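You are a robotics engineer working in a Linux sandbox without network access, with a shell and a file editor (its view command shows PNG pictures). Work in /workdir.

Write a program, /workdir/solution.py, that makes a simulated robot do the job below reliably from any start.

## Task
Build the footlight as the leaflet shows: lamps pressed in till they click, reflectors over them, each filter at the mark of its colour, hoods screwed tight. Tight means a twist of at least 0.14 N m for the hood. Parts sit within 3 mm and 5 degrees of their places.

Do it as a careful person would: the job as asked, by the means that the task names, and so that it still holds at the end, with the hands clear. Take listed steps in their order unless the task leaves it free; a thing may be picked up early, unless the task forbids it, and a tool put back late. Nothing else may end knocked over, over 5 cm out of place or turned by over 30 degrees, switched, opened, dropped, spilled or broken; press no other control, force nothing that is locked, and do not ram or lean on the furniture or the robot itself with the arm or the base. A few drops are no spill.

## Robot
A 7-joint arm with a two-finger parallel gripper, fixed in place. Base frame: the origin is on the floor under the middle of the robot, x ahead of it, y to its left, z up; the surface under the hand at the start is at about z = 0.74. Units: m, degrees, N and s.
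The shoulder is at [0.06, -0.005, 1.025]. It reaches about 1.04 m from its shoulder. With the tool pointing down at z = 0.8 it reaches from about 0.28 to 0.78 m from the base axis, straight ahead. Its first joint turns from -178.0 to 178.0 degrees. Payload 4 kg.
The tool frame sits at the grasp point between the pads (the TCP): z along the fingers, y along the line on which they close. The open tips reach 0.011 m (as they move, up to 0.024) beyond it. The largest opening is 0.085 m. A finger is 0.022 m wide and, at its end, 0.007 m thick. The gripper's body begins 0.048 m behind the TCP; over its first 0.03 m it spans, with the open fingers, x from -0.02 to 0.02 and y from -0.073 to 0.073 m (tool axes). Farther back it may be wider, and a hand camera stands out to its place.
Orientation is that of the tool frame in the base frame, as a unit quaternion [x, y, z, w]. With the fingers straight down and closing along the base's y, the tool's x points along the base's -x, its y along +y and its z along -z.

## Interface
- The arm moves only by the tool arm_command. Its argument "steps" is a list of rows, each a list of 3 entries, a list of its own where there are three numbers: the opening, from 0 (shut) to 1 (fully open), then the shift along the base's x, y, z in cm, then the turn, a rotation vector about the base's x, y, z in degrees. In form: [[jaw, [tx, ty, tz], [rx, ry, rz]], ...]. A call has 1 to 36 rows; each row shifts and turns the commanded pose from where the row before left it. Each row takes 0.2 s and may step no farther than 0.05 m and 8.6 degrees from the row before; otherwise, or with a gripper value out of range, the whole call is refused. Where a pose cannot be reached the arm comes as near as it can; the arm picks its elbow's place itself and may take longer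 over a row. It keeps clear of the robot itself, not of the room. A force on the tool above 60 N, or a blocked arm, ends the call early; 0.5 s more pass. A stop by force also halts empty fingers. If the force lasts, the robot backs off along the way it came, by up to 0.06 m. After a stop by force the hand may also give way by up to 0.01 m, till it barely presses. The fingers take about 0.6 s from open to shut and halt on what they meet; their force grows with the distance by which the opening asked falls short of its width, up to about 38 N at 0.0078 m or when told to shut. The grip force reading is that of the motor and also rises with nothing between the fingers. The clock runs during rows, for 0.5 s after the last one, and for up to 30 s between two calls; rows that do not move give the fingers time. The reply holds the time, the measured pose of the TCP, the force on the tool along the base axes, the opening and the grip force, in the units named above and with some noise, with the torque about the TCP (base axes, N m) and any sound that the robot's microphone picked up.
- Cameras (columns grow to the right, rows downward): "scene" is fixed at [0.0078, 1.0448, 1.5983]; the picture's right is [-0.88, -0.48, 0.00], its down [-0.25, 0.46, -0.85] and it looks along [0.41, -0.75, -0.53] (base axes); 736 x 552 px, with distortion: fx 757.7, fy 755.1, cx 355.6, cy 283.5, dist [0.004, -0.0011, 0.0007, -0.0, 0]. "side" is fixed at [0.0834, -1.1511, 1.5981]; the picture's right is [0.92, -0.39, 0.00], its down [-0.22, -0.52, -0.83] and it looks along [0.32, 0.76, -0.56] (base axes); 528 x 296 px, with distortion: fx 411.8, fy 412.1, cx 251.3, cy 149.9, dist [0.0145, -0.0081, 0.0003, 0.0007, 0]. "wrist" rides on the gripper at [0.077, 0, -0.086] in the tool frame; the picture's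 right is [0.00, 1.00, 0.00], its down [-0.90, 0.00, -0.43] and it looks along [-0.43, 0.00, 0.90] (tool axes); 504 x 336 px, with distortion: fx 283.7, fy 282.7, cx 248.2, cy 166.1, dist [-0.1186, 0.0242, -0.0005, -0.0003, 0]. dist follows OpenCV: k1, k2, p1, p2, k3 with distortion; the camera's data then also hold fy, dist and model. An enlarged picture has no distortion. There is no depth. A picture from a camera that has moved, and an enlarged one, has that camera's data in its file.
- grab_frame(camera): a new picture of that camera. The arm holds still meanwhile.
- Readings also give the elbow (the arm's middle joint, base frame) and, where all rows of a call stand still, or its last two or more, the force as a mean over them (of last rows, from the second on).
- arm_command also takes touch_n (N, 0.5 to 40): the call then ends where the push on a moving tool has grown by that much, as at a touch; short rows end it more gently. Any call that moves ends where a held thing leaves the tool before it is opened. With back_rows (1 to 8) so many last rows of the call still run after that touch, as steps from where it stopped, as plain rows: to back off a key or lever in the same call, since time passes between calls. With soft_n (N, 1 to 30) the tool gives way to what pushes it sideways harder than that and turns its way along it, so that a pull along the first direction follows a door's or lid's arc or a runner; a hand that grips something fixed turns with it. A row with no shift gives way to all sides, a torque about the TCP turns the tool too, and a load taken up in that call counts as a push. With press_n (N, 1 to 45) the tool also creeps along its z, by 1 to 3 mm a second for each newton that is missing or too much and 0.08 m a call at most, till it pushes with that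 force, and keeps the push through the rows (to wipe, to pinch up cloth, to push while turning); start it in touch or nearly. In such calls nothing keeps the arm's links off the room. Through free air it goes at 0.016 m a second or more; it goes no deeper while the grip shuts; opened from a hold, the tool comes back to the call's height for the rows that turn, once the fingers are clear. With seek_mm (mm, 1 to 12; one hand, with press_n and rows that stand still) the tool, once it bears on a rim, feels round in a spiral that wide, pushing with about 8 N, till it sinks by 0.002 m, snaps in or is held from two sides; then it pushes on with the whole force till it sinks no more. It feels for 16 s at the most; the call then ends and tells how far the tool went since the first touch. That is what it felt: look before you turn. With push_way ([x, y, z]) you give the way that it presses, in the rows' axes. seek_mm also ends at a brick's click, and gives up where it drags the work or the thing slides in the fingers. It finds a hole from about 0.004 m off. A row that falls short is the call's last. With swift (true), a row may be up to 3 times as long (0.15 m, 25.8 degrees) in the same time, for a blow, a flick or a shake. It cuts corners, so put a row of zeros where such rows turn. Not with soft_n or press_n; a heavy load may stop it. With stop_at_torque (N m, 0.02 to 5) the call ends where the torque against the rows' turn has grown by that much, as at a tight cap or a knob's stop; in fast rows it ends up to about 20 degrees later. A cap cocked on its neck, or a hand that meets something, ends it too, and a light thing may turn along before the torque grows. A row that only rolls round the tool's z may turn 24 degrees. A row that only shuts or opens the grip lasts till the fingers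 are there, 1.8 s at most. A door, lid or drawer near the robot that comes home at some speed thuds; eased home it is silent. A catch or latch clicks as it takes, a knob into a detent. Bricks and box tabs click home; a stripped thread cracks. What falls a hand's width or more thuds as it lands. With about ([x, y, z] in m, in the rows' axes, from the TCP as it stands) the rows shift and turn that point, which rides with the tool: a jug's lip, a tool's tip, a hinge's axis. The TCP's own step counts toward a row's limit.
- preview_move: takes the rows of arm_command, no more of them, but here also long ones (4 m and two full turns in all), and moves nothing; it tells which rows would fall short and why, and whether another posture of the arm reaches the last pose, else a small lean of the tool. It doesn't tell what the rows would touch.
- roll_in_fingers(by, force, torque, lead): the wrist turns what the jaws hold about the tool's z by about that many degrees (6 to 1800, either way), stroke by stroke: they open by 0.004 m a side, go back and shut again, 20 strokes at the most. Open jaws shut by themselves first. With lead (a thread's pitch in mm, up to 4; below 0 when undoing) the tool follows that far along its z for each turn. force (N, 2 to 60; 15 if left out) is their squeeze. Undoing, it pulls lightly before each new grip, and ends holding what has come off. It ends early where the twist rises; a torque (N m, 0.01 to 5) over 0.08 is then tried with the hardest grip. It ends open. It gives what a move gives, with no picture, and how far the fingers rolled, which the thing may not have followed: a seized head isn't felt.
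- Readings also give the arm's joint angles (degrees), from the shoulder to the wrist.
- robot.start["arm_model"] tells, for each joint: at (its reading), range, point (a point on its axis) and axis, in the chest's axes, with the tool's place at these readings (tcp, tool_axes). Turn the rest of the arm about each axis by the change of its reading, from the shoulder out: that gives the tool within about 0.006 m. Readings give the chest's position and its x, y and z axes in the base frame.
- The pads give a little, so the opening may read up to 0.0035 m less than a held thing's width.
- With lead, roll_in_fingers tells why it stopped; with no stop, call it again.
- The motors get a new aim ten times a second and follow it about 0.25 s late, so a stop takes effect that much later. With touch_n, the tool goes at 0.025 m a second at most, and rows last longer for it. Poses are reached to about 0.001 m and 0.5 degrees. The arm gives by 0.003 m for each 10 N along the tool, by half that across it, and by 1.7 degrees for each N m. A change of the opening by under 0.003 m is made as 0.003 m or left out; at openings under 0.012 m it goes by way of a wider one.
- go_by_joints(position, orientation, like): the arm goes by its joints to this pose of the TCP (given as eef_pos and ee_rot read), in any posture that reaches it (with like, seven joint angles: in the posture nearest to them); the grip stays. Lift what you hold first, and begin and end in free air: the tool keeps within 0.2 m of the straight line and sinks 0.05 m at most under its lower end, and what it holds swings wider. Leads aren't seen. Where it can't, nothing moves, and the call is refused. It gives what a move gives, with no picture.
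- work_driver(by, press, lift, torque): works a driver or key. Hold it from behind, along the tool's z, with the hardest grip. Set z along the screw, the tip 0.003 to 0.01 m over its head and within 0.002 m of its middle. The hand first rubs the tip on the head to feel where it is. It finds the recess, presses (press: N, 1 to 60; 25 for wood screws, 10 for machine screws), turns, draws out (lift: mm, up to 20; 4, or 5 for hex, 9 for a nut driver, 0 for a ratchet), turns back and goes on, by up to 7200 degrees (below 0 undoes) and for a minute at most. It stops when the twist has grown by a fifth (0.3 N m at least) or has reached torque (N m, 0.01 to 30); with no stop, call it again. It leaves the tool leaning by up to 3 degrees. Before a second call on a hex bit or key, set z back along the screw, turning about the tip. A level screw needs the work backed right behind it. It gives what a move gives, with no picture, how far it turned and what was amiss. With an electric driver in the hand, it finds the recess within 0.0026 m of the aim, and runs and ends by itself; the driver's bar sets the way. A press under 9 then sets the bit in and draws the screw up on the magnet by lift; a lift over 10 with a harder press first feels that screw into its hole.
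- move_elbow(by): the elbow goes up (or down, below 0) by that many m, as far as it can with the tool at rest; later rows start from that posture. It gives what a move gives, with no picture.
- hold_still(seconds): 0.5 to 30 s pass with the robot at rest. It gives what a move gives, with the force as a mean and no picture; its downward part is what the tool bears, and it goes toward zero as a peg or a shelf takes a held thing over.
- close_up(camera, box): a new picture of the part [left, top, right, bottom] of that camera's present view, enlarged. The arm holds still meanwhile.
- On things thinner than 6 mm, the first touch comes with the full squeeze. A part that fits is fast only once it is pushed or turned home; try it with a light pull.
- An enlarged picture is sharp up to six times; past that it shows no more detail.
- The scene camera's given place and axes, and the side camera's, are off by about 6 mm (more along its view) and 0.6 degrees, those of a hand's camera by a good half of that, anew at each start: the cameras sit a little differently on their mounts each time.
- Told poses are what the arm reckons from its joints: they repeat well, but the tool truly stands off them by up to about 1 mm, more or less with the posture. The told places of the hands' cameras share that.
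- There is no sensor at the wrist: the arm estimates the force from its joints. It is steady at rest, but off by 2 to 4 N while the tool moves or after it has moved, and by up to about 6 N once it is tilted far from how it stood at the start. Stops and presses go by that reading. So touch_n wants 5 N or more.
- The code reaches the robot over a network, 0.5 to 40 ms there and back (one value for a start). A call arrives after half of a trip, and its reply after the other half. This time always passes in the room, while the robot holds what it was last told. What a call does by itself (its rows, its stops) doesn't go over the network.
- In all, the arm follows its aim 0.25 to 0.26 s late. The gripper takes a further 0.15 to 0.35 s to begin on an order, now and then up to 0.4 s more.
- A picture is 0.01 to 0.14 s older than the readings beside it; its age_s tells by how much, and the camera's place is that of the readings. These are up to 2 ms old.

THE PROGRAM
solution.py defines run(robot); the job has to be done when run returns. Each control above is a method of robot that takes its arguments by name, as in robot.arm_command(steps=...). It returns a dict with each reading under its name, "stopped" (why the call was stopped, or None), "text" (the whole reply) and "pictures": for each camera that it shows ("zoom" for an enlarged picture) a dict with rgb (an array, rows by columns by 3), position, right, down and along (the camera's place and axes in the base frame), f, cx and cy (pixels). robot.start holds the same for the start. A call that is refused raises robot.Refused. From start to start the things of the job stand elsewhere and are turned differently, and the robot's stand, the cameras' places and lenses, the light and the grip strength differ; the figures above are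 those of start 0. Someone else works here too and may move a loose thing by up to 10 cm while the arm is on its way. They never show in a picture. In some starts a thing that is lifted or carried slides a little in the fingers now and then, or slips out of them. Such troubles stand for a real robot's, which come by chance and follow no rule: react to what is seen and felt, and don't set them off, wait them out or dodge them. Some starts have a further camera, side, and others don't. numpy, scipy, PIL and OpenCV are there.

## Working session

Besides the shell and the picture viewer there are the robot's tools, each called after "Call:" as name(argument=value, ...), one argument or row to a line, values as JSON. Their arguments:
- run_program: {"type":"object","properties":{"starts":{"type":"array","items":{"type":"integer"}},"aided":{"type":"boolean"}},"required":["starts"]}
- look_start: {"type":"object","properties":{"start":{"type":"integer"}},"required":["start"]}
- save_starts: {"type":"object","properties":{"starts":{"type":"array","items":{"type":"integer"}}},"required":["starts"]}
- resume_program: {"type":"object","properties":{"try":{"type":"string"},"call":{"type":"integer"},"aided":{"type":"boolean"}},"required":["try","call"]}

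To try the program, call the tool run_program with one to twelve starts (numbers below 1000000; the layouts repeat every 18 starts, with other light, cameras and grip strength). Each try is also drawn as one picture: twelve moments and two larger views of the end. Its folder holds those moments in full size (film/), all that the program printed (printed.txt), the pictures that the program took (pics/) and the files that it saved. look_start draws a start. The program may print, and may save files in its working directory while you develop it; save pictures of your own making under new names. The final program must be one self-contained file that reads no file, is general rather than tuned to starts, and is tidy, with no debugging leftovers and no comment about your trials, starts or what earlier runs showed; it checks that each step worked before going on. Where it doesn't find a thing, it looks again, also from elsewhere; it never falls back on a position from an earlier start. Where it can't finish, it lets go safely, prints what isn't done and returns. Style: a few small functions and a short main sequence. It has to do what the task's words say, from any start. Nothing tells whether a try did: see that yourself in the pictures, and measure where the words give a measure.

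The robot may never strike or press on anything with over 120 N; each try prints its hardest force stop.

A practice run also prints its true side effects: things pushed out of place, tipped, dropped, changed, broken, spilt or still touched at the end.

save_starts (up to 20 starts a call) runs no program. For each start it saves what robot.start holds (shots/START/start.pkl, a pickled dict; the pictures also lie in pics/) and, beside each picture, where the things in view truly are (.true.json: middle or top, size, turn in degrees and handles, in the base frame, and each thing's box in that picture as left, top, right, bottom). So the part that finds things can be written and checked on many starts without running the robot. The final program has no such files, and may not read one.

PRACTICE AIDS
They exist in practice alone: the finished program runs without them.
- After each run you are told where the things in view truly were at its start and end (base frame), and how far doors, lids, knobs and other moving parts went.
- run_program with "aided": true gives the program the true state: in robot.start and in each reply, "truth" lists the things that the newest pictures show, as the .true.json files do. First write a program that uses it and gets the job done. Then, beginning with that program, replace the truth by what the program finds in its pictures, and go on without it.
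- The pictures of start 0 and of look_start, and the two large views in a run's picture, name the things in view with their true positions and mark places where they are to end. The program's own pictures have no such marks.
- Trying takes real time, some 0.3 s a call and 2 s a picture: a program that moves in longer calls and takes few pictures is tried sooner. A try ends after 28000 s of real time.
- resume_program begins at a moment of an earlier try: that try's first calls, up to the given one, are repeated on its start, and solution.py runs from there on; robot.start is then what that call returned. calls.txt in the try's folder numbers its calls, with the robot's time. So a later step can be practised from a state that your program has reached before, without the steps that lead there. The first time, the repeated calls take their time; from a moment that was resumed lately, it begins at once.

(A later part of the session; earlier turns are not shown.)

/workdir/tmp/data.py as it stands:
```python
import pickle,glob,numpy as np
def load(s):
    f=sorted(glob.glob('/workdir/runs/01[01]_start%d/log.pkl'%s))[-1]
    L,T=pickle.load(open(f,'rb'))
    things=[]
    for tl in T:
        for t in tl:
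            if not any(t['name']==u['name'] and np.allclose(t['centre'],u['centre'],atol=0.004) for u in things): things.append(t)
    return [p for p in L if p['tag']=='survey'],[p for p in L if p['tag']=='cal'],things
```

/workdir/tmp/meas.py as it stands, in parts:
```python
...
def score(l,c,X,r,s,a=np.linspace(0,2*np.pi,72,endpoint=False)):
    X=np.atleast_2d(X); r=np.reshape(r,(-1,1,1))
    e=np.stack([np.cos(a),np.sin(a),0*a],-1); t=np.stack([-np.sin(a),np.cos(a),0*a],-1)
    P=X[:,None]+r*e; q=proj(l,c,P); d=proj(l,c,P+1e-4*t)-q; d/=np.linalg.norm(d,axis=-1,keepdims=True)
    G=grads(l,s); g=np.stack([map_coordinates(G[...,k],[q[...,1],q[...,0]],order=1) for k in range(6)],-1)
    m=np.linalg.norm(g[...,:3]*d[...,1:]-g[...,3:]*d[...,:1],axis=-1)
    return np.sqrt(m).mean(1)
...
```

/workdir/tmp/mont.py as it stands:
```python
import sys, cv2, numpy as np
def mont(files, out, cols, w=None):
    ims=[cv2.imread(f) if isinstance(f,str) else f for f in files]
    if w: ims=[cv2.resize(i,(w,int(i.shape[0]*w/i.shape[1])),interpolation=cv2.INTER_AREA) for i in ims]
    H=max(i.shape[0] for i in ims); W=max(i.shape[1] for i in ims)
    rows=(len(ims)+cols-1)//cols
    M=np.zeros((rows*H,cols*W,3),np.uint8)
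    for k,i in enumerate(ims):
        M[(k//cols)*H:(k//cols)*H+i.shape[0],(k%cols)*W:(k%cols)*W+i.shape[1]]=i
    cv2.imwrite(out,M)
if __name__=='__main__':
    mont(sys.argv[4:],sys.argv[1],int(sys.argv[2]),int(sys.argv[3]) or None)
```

```bash
mkdir -p /workdir/src/v1 && cd /workdir && cat > src/v1/a_base.py <<'E'
"""Builds the footlight: lamps, reflectors, filters and hoods, in the leaflet's order.

All seeing is done with the wrist camera. A pose of the hand is [x, y, z, yaw, tilt]:
the camera's side faces along yaw, and the fingers swing towards yaw by tilt.
"""
import warnings
from dataclasses import dataclass, field, replace

import cv2
import numpy as np
from scipy import ndimage
from scipy.optimize import least_squares, minimize
from scipy.spatial.distance import cdist
from scipy.spatial.transform import Rotation

MM = 0.001
X, Y, UP = np.eye(3)
TABLE = 0.74
BOSS = TABLE + 46.5 * MM
PITCH = 85 * MM

# Every part is round: its (radius, height) in mm, from the foot upwards.
PROFILE = {
    "socket": [(23, -1.2), (21.8, 0), (8.9, 0), (8.9, 9.2), (8.2, 10), (5.7, 10)],
    "lamp": [(3.6, 0), (4.5, 1), (4.5, 8), (8, 8), (8, 25), (6.2, 28), (3, 30)],
    "reflector": [(21.8, 0), (21.8, 38.6), (21.3, 39.2), (19.3, 39.2)],
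    "filter": [(18.5, 0), (18.5, 5), (21.7, 5), (21.7, 13), (16.1, 13), (16.1, 14.5), (12.2, 14.5),
               (12.2, 16), (8.1, 16), (8.1, 17.4), (4.1, 17.4), (4.1, 18.8)],
    "hood": [(27.3, 0), (27.7, 58), (25.5, 60.2), (17.8, 60.2)],
}


class Mishap(Exception):
    """A step did not go as it should."""


@dataclass(eq=False)
class Part:
    kind: str
    foot: np.ndarray
    axis: np.ndarray = field(default_factory=UP.copy)
    colour: str = ""
    score: float = 0.0

    @property
    def radius(self):
        return max(PROFILE[self.kind])[0] * MM

    @property
    def length(self):
        return PROFILE[self.kind][-1][1] * MM

    @property
    def middle(self):
        return self.foot + self.axis * self.length / 2

    def moved(self, shift, turn=np.eye(3)):
        return replace(self, foot=turn @ self.foot + shift, axis=turn @ self.axis)


def unit(vector):
    return vector / np.linalg.norm(vector)


def heading(degrees):
    return np.array([np.cos(np.radians(degrees)), np.sin(np.radians(degrees)), 0.0])


def bearing(vector):
    return np.degrees(np.arctan2(vector[1], vector[0]))


def wrapped(degrees):
    return (degrees + 180) % 360 - 180


def apart(a, b):
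    """Distance as seen from above."""
    return np.linalg.norm((a[..., :2] - b[..., :2]), axis=-1)


def attitude(yaw, tilt):
    return Rotation.from_euler("ZYX", [yaw, -tilt, 180], degrees=True).as_matrix()


E
cat > src/v1/b_vision.py <<'E'
# ---------------------------------------------------------------- measuring one part

def camera_frame(picture, mount):
    """The camera's true place and axes; mount is its shift and turn from the told ones."""
    told = np.column_stack([picture["right"], picture["down"], picture["along"]])
    return picture["position"] + told @ mount[:3], told @ Rotation.from_rotvec(mount[3:]).as_matrix()


class View:
    """An undistorted picture of the wrist camera."""

    def __init__(self, picture, mount):
        self.picture = picture
        self.eye, self.axes = camera_frame(picture, mount)
        self.log = np.log(picture["rgb"].astype(np.float32) + 20)
        self.slopes = {}

    def project(self, points):
        seen = (points - self.eye) @ self.axes
        flat = seen[..., :2] / np.maximum(seen[..., 2:], MM)
        return (flat * self.picture["f"] + [self.picture["cx"], self.picture["cy"]]).astype(np.float32)

    def edges(self, points, tangents, blur):
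        """How steeply the colour changes across and along an outline."""
        if blur not in self.slopes:
            self.slopes[blur] = np.gradient(cv2.GaussianBlur(self.log, (0, 0), blur) * blur, axis=(1, 0))
        at = self.project(points)
        way = self.project(points + 0.3 * MM * tangents) - at
        way /= np.linalg.norm(way, axis=-1, keepdims=True) + 1e-9
        right, down = (cv2.remap(slope, at, None, cv2.INTER_LINEAR) for slope in self.slopes[blur])
        return (np.linalg.norm(right * way[..., 1:] - down * way[..., :1], axis=-1),
                np.linalg.norm(right * way[..., :1] + down * way[..., 1:], axis=-1))

    def agreement(self, points, tangents, blur):
        """Near 1 where the picture has edges all along an outline, near 0 where it has none."""
        across, along = self.edges(points, tangents, blur)
        return np.mean((across ** 2 - along ** 2) / (across ** 2 + along ** 2 + 0.02 ** 2), axis=-1)


def outline(part, eye, spacing=1.2):
    """Points on the part's edges and flanks that show from the eye, and their tangents."""
    profile = np.array(PROFILE[part.kind], float)
    sight = (eye - part.foot) / MM
    front = unit(sight - (sight @ part.axis) * part.axis + 1e-6)
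    frame = np.array([front, np.cross(part.axis, front), part.axis])
    sight = frame @ sight
    samples = []
    for r, h in profile:
        angles = np.linspace(0, 2 * np.pi, int(2 * np.pi * r / spacing), endpoint=False)
        samples += [(r * c, r * s, h, -s, c, 0) for c, s in zip(np.cos(angles), np.sin(angles))]
    for (r0, h0), (r1, h1) in zip(profile, profile[1:]):
        graze = (r0 + (r1 - r0) * (sight[2] - h0) / (h1 - h0)) / sight[0] if h1 > h0 else 1
        for side in (-1, 1) if abs(graze) < 1 else ():
            out = np.array([graze, side * np.sqrt(1 - graze ** 2), 0])
            a, b = r0 * out + h0 * UP, r1 * out + h1 * UP
            samples += [(*p, *unit(b - a)) for p in np.linspace(a, b, int((h1 - h0) / spacing) + 2)[1:-1]]
    points, tangents = np.hsplit(np.array(samples), 2)
    rays = (sight - points) / np.linalg.norm(sight - points, axis=1, keepdims=True)
    ahead = points + np.geomspace(0.5, 50, 14)[:, None, None] * rays
    solid = np.interp(ahead[..., 2], profile[:, 1] + np.arange(len(profile)) * 1e-6, profile[:, 0], 0, 0)
    shown = (np.hypot(ahead[..., 0], ahead[..., 1]) > solid - 0.1).all(axis=0)
    return part.foot + points[shown] @ frame * MM, tangents[shown] @ frame


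def refine(view, part, shifts, pivots, blur):
    """Shift and turn the part a little, in the given ways, till its outline lies on edges."""
    points, tangents = outline(part, view.eye)

    def motion(x):
        turn = Rotation.from_rotvec(0.08 * x[len(shifts):] @ np.reshape(pivots, (-1, 3))).as_matrix()
        return part.middle - turn @ part.middle + x[:len(shifts)] @ np.array(shifts) * MM, turn

    def cost(x):
        shift, turn = motion(x)
        return -np.sqrt(view.edges(points[None] @ turn.T + shift, tangents @ turn.T, blur)[0]).mean()

    simplex = np.eye(len(shifts) + len(pivots) + 1)[:, 1:] * 0.3 * blur
    best = minimize(cost, simplex[0], method="Nelder-Mead", options=dict(initial_simplex=simplex, xatol=0.02))
    return part.moved(*motion(best.x))


def fit(view, guesses, shifts=(X, Y), pivots=(), reach=8 * MM):
    """The best match to the picture within reach of the guesses, with its score."""
    steps = np.arange(-reach, reach + 1e-9, 0.7 * MM)
    offsets = np.stack(np.meshgrid(steps, steps), -1).reshape(-1, 2) @ np.array(shifts[:2])
    rough, fine = [], []
    for guess in guesses:
        points, tangents = outline(guess, view.eye, spacing=2.4)
        scores = view.agreement(points + offsets[:, None], tangents, 3)
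        rough.append(replace(guess.moved(offsets[scores.argmax()]), score=scores.max()))
    for part in sorted(rough, key=lambda part: -part.score)[:3]:
        for blur in (2, 1):
            part = refine(view, part, shifts, pivots, blur)
        points, tangents = outline(part, view.eye)
        fine.append(replace(part, score=float(view.agreement(points[None], tangents, 1)[0])))
    return max(fine, key=lambda part: part.score)


def fit_in_depth(view, part, depths, pivots=(), reach=8 * MM):
    """As fit, but the part's distance is taken from its size in the picture."""
    ray = unit(part.middle - view.eye)
    sideways = unit(np.cross(view.axes[:, 1], ray))
    guesses = [part.moved(ray * depth * MM) for depth in depths]
    return fit(view, guesses, (sideways, np.cross(ray, sideways), 3 * ray), pivots, reach)


def calibrate(sightings, count):
    """The camera's mount and the sockets' places, from (socket's number, view, where it saw the foot)."""
    def misfit(x):
        mount, feet = x[:6], x[6:].reshape(-1, 2)
        errors = [mount / [3 * MM, 3 * MM, 8 * MM, 0.006, 0.006, 0.006]]
        for number, view, foot in sightings:
            eye, axes = camera_frame(view.picture, mount)
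            errors.append((eye + axes @ view.axes.T @ (foot - view.eye) - [*feet[number], BOSS]) / (0.4 * MM))
        return np.concatenate(errors)

    x = least_squares(misfit, np.zeros(6 + 2 * count), x_scale=MM).x
    x = least_squares(misfit, x, x_scale=MM, loss="soft_l1").x
    return x[:6], [np.array([*foot, BOSS]) for foot in x[6:].reshape(-1, 2)]


E
cat > tmp/cal3.py <<'E'
import sys; sys.path[:0]=['/workdir/tmp']
from data import *
exec(open('/workdir/src/v1/a_base.py').read()+open('/workdir/src/v1/b_vision.py').read())
np.set_printoptions(precision=2,suppress=True,linewidth=170)
M={}
for s in range(18,36):
    S,C,T=load(s); h=[t for t in T if 'housing' in t['name']][0]
    X0=np.r_[h['centre'][:2],0.7865]+heading(h['yaw'])*0.0427
    sg=[];sc=[]
    for p in C:
        v=View(p,np.zeros(6)); f=fit_in_depth(v,Part('socket',X0+[.003,-.003,0]),range(-16,17,4),reach=12*MM); sg.append((0,v,f.foot)); sc.append(f.score)
    m,(F,)=calibrate(sg,1); M[s]=m
    r=[]
    for _,v,foot in sg:
        e,A=camera_frame(v.picture,m); r.append(np.linalg.norm(e+A@v.axes.T@(foot-v.eye)-F)/MM)
    print(s,m[:3]/MM,np.degrees(m[3:]),(F-X0)[:2]/MM,np.array(r),np.array(sc))
pickle.dump(M,open('/workdir/tmp/mounts.pkl','wb'))
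E
time python3 tmp/cal3.py
```

```text
18 [-0.23 -2.07  0.74] [ 0.18 -0.07 -0.  ] [ 0.03 -0.49] [0.14 0.26 0.2  0.19 0.33 0.3  0.35] [0.89 0.86 0.87 0.91 0.94 0.9  0.93]
19 [0.84 2.32 0.83] [-0.29  0.05 -0.  ] [ 0.   -0.42] [0.68 0.43 5.35 0.72 0.59 0.14] [0.88 0.76 0.68 0.93 0.87 0.94]
20 [-0.89  1.45 -6.87] [ 0.03 -0.24  0.01] [ 0.35 -0.5 ] [0.67 0.07 5.16 0.13 0.9  0.3  0.34] [0.9  0.77 0.78 0.91 0.9  0.91 0.94]
21 [1.66 3.97 3.36] [-0.1   0.26 -0.  ] [ 0.63 -1.02] [0.85 0.23 0.33 0.3  0.59 0.33 0.38] [0.9  0.79 0.77 0.93 0.9  0.87 0.93]
22 [ 1.15 -2.52  7.75] [-0.07  0.12 -0.  ] [ 0.76 -1.56] [0.29 0.19 0.03 0.4  0.78 0.39 0.28] [0.89 0.82 0.87 0.91 0.92 0.91 0.93]
23 [0.3  2.55 2.09] [-0.02 -0.21  0.  ] [-0.39  0.46] [0.38 0.29 0.48 0.1  0.57 0.18 0.29] [0.9  0.81 0.86 0.92 0.89 0.86 0.95]
24 [-4.48 -0.85 -2.21] [-0.14 -0.09  0.  ] [-0.34 -0.24] [0.21 0.29 0.26 0.29 0.52 0.38 0.66] [0.9  0.79 0.83 0.92 0.93 0.9  0.94]
25 [-3.54 -3.26  0.66] [0.09 0.05 0.  ] [ 0.28 -0.03] [0.53 0.35 0.81 0.32 0.59 0.15 0.63] [0.92 0.86 0.9  0.91 0.94 0.91 0.93]
26 [-0.93  2.18  6.2 ] [0.01 0.05 0.  ] [0.1 0.9] [0.23 0.27 0.72 0.28 0.59 0.13 0.54] [0.9  0.87 0.89 0.89 0.87 0.86 0.94]
27 [ 0.16  3.46 -3.25] [-0.23  0.06  0.01] [1.49 0.28] [0.51 0.27 4.58 0.66 0.65 0.55 0.46] [0.89 0.8  0.68 0.93 0.85 0.83 0.94]
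28 [-0.01  2.87 11.59] [-0.12 -0.03  0.  ] [-0.86 -0.45] [0.17 0.1  0.19 0.48 0.47 0.17 0.21] [0.93 0.76 0.79 0.93 0.92 0.89 0.94]
29 [-1.27 -0.95  2.97] [-0.15  0.28  0.  ] [-0.43 -0.32] [0.66 0.55 0.57 0.14 0.64 0.11 0.1 ] [0.9  0.79 0.81 0.92 0.94 0.89 0.93]
30 [-3.9   0.24 10.01] [-0.05 -0.01 -0.  ] [-0.87  0.46] [0.47 0.14 0.25 0.17 0.47 0.17 0.3 ] [0.88 0.84 0.87 0.91 0.9  0.93 0.93]
31 [-1.18 -1.3  10.37] [-0.19  0.05  0.  ] [0.24 0.6 ] [0.41 0.34 0.52 0.41 0.43 0.45 0.25] [0.92 0.85 0.92 0.92 0.91 0.88 0.91]
32 [ 1.67  0.2  -0.15] [-0.19  0.16  0.  ] [-1.   -0.04] [0.65 0.28 4.49 0.34 0.62 0.21 0.42] [0.92 0.79 0.73 0.94 0.94 0.92 0.95]
33 [-1.94  3.42  5.39] [-0.3   0.13  0.  ] [0.27 0.33] [0.22 0.15 4.23 0.6  0.86 0.65 0.67] [0.89 0.76 0.73 0.92 0.87 0.88 0.95]
34 [-4.67  2.99 -1.58] [-0.07  0.04  0.  ] [ 0.36 -0.22] [0.08 0.17 0.17 0.24 0.37 0.13 0.45] [0.89 0.76 0.77 0.92 0.88 0.88 0.94]
35 [-2.04  0.36  6.07] [ 0.39 -0.06  0.01] [0.84 0.37] [0.37 0.35 0.26 0.07 0.13 0.12 0.67] [0.89 0.82 0.86 0.91 0.93 0.89 0.95]
real	0m56.218s
user	0m55.487s
sys	0m3.551s
```

```bash
cd /workdir && cat > src/v1/c_map.py <<'E'
# ---------------------------------------------------------------- mapping the table

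CELL = 2 * MM
GRID = np.stack(np.meshgrid(np.arange(0.15, 1.05, CELL), np.arange(-0.9, 0.8, CELL), [TABLE], indexing="ij"), -1)[:, :, 0]
FINGER_SHADOW = MM * np.array([(x, side * y, z) for x in (-13, 13) for side in (-1, 1)
                               for y, z in [(14, 27), (38, -20), (75, -55)]])
# Colours as multiples of the table's colour.
COLOURS = {"red": (1.1, 0.36, 0.37), "green": (0.37, 0.9, 0.6), "blue": (0.34, 0.6, 1.3), "yellow": (1.27, 1.1, 0.35)}
TINTS = {**COLOURS, "table": (0.95, 0.95, 0.95), "wood": (1.1, 0.88, 0.7), "pale": (1.1, 1.2, 1.42),
         "grey": (0.52, 0.56, 0.66), "black": (0.22, 0.24, 0.26)}


def tint(colours):
    """The names of the nearest tints; hue counts for more than brightness."""
    misses = colours[..., None, :] - np.log(list(TINTS.values()), dtype=np.float32)
    misses -= 0.75 * misses.mean(-1, keepdims=True)
    names = np.array(list(TINTS))[(misses ** 2).sum(-1).argmin(-1)]
    return np.where(np.isnan(colours[..., 0]), "unseen", names)


def summits(image, least):
    """The cells where the image peaks above a value, the highest first."""
    cells = np.argwhere((image > least) & (image == ndimage.maximum_filter(image, 11)))
    return sorted(map(tuple, cells), key=lambda cell: -image[cell])


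def disc(radius):
    return cv2.getStructuringElement(cv2.MORPH_ELLIPSE, (2 * int(radius / CELL) + 1,) * 2)


def opened(mask, radius):
    return cv2.morphologyEx(mask.astype(np.uint8), cv2.MORPH_OPEN, disc(radius)) > 0


class Map:
    """The table from above. A thing's top is sharp where the views are laid together at its height."""

    def __init__(self, pictures, mount):
        self.views = [View(picture, mount) for picture in pictures]
        for view in self.views:
            fingers = view.project(view.picture["tcp"] + FINGER_SHADOW @ view.picture["tool"].T)
            cv2.fillConvexPoly(view.log, cv2.convexHull(fingers.astype(np.int32)), [np.nan] * 3)
        self.white = np.float32(0)
        central = (abs(GRID[..., 0] - 0.55) < 0.2) & (abs(GRID[..., 1] + 0.1) < 0.4)
        self.white = np.nanmedian(self.fused(0)[central], axis=0)
        self.ground = tint(self.fused(0.005))
        patches, _ = ndimage.label(opened(self.ground == "table", 10 * MM))
        top = np.argwhere(patches == np.bincount(patches[patches > 0]).argmax())
        self.on_table = cv2.fillConvexPoly(np.zeros(patches.shape), cv2.convexHull(top[:, ::-1].copy()), 1) > 0

    def layers(self, height):
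        return np.array([cv2.remap(view.log, view.project(GRID + height * UP), None, cv2.INTER_LINEAR,
                                   borderValue=[np.nan] * 3) - self.white for view in self.views])

    def fused(self, height):
        layers = np.sort(self.layers(height), axis=0)
        middle = np.maximum(np.isfinite(layers).sum(0, keepdims=True) - 1, 0) / 2
        return sum(np.take_along_axis(layers, pick(middle).astype(int), 0)[0] for pick in (np.floor, np.ceil)) / 2

    def rings(self, height, radii):
        """Yields the middles of circles at a height, with their score and the tints in and around them."""
        ways = []
        for layer in self.layers(height):
            dx, dy = np.gradient(cv2.GaussianBlur(layer, (5, 5), 0.8), axis=(0, 1))
            ways.append(((dx + 1j * dy) ** 2).sum(-1) / ((dx ** 2 + dy ** 2).sum(-1) + 0.03 ** 2))
        ways = np.nan_to_num(np.nanmean(ways, axis=0))
        dx, dy = np.mgrid[-16:17, -16:17] * CELL / MM
        weights = sum(np.exp(-0.35 * (np.hypot(dx, dy) - radius) ** 2) for radius in radii)
        kernel = weights / weights.sum() * np.exp(2j * np.arctan2(dy, dx))
        scores = cv2.filter2D(ways.real, -1, kernel.real) + cv2.filter2D(ways.imag, -1, kernel.imag)
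        colours = self.fused(height)
        for cell in summits(scores * self.on_table, 0.45):
            away = apart(GRID, GRID[cell]) / MM
            inside, around = (np.nanmedian(colours[band], axis=0) for band in (away < 15, abs(away - 29) < 3))
            yield GRID[cell], scores[cell], str(tint(inside)), str(tint(around))
E
cat > tmp/env.py <<'E'
import sys,glob,time; sys.path[:0]=['/workdir/tmp']
from data import *
from mont import mont
exec(''.join(open(f).read() for f in sorted(glob.glob('/workdir/src/v1/[a-y]_*.py'))))
warnings.simplefilter('ignore')
np.set_printoptions(precision=3,suppress=True,linewidth=170)
MOUNTS=pickle.load(open('/workdir/tmp/mounts.pkl','rb'))
def pics(s):
    S,C,T=load(s)
    for p in S: p['tcp'],p['tool']=p['p'],p['R']
    return S,T
PAL=dict(red=(0,0,255),green=(0,200,0),blue=(255,0,0),yellow=(0,255,255),table=(120,160,185),wood=(0,110,230),pale=(255,255,255),grey=(110,110,110),black=(20,20,20),unseen=(90,0,90))
def paint(names):
    im=np.zeros(names.shape+(3,),np.uint8)
    for k,c in PAL.items(): im[names==k]=c
    return im
E
cat > tmp/m3.py <<'E'
from env import *
ims=[]
for s in map(int,sys.argv[1:]):
    S,T=pics(s); t=time.time(); m=Map(S,MOUNTS[s]); im=paint(m.ground); im[~m.on_table]//=2; ims.append(im[::-1,::-1]); print(s,time.time()-t)
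mont(ims,'/workdir/tmp/a.png',3,640)
E
cd tmp && python3 m3.py 18 19 20 22 25 27 29 31 33 35 28 30
```

```text
18 0.8821566104888916
19 0.8213884830474854
20 0.7821300029754639
22 0.7928295135498047
25 0.8854620456695557
27 0.8162937164306641
29 0.8075656890869141
31 0.8415565490722656
33 0.8713123798370361
35 0.7999918460845947
28 0.840872049331665
30 0.8565671443939209
```

View /workdir/tmp/a.png

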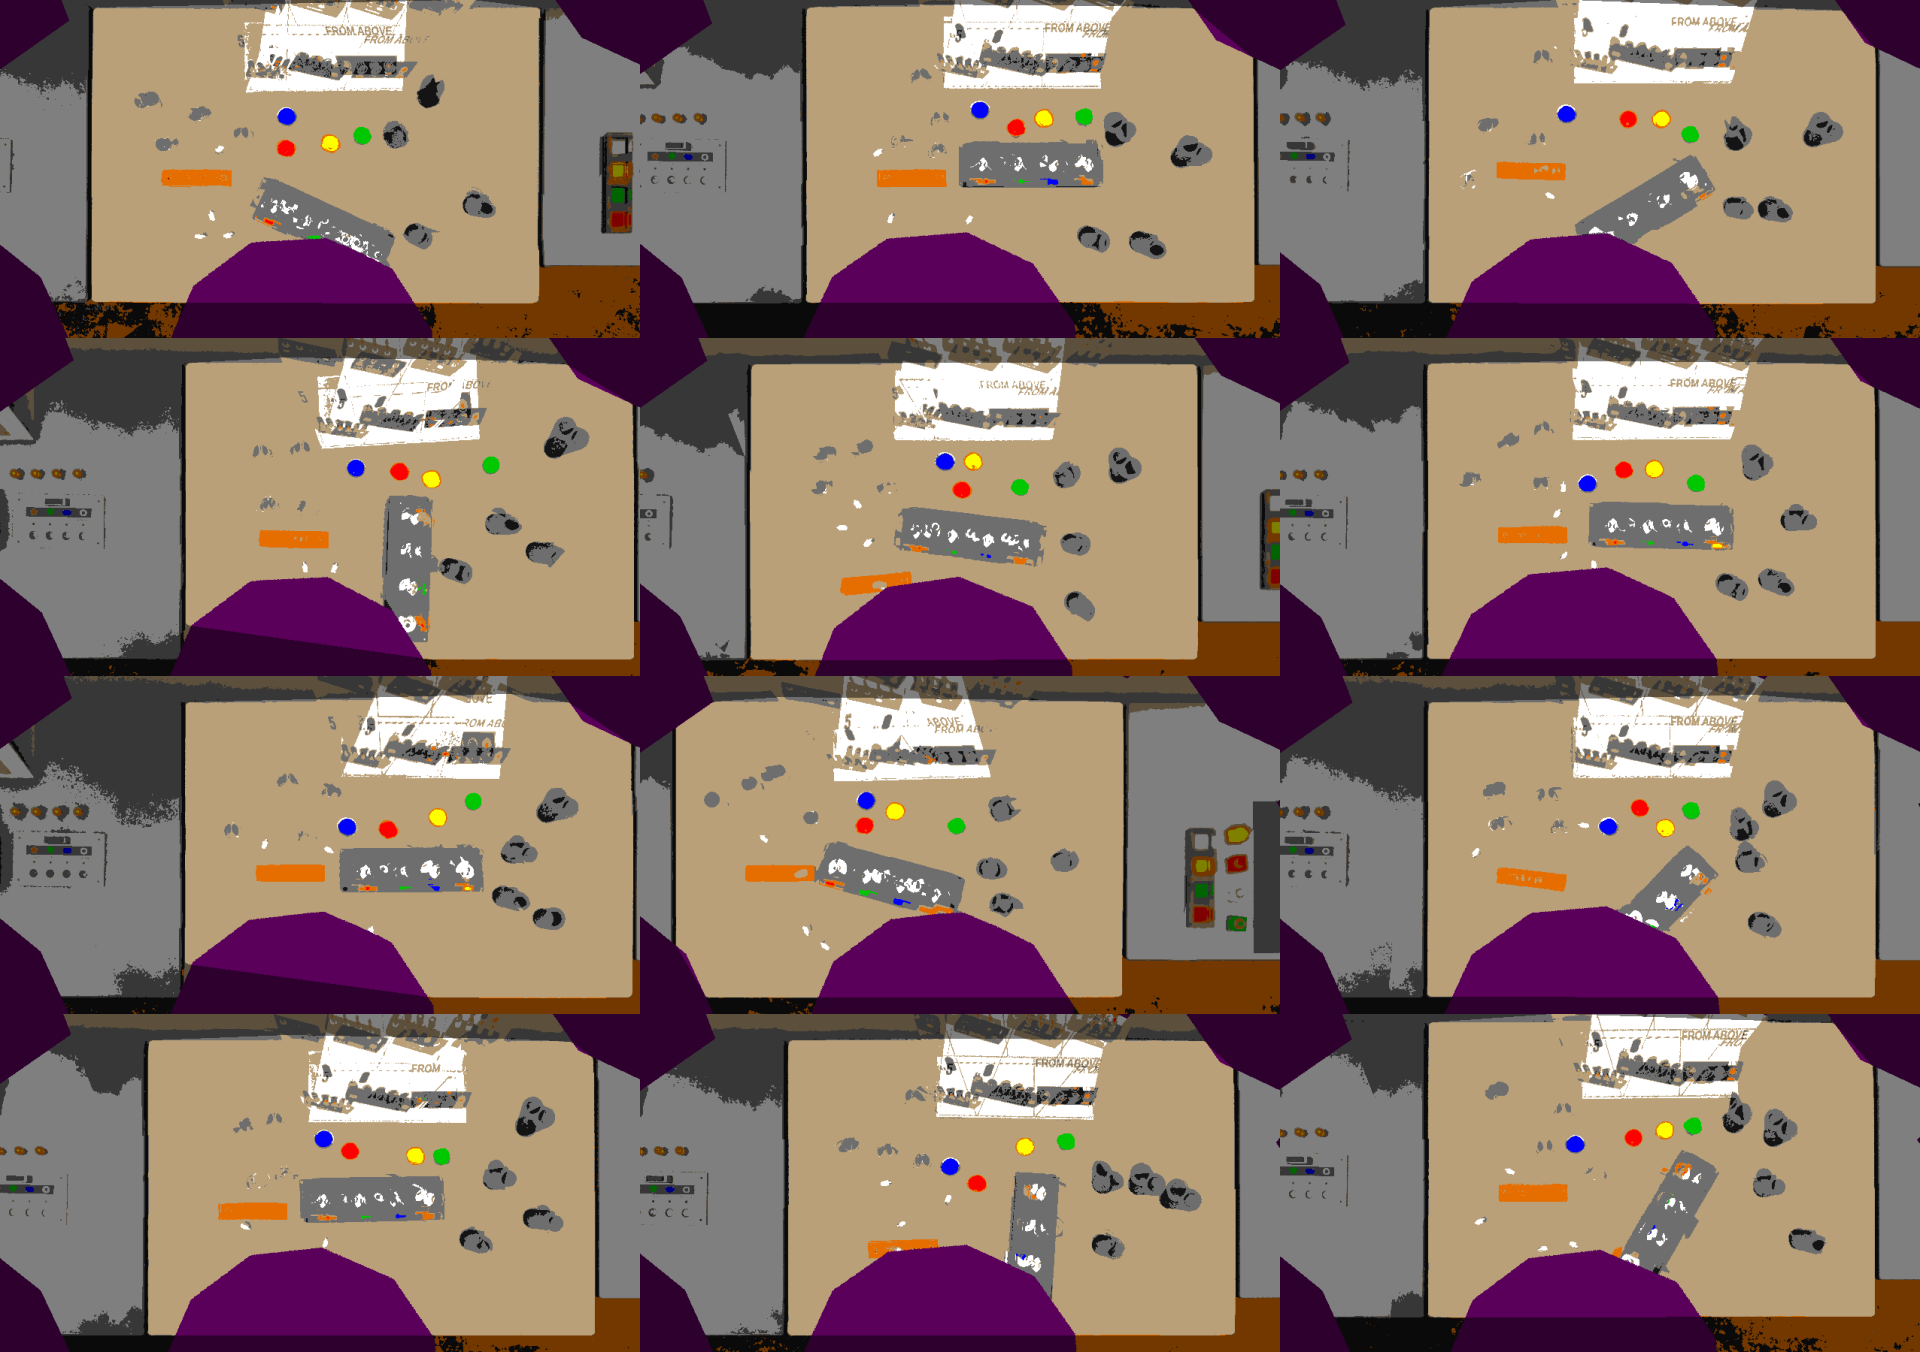

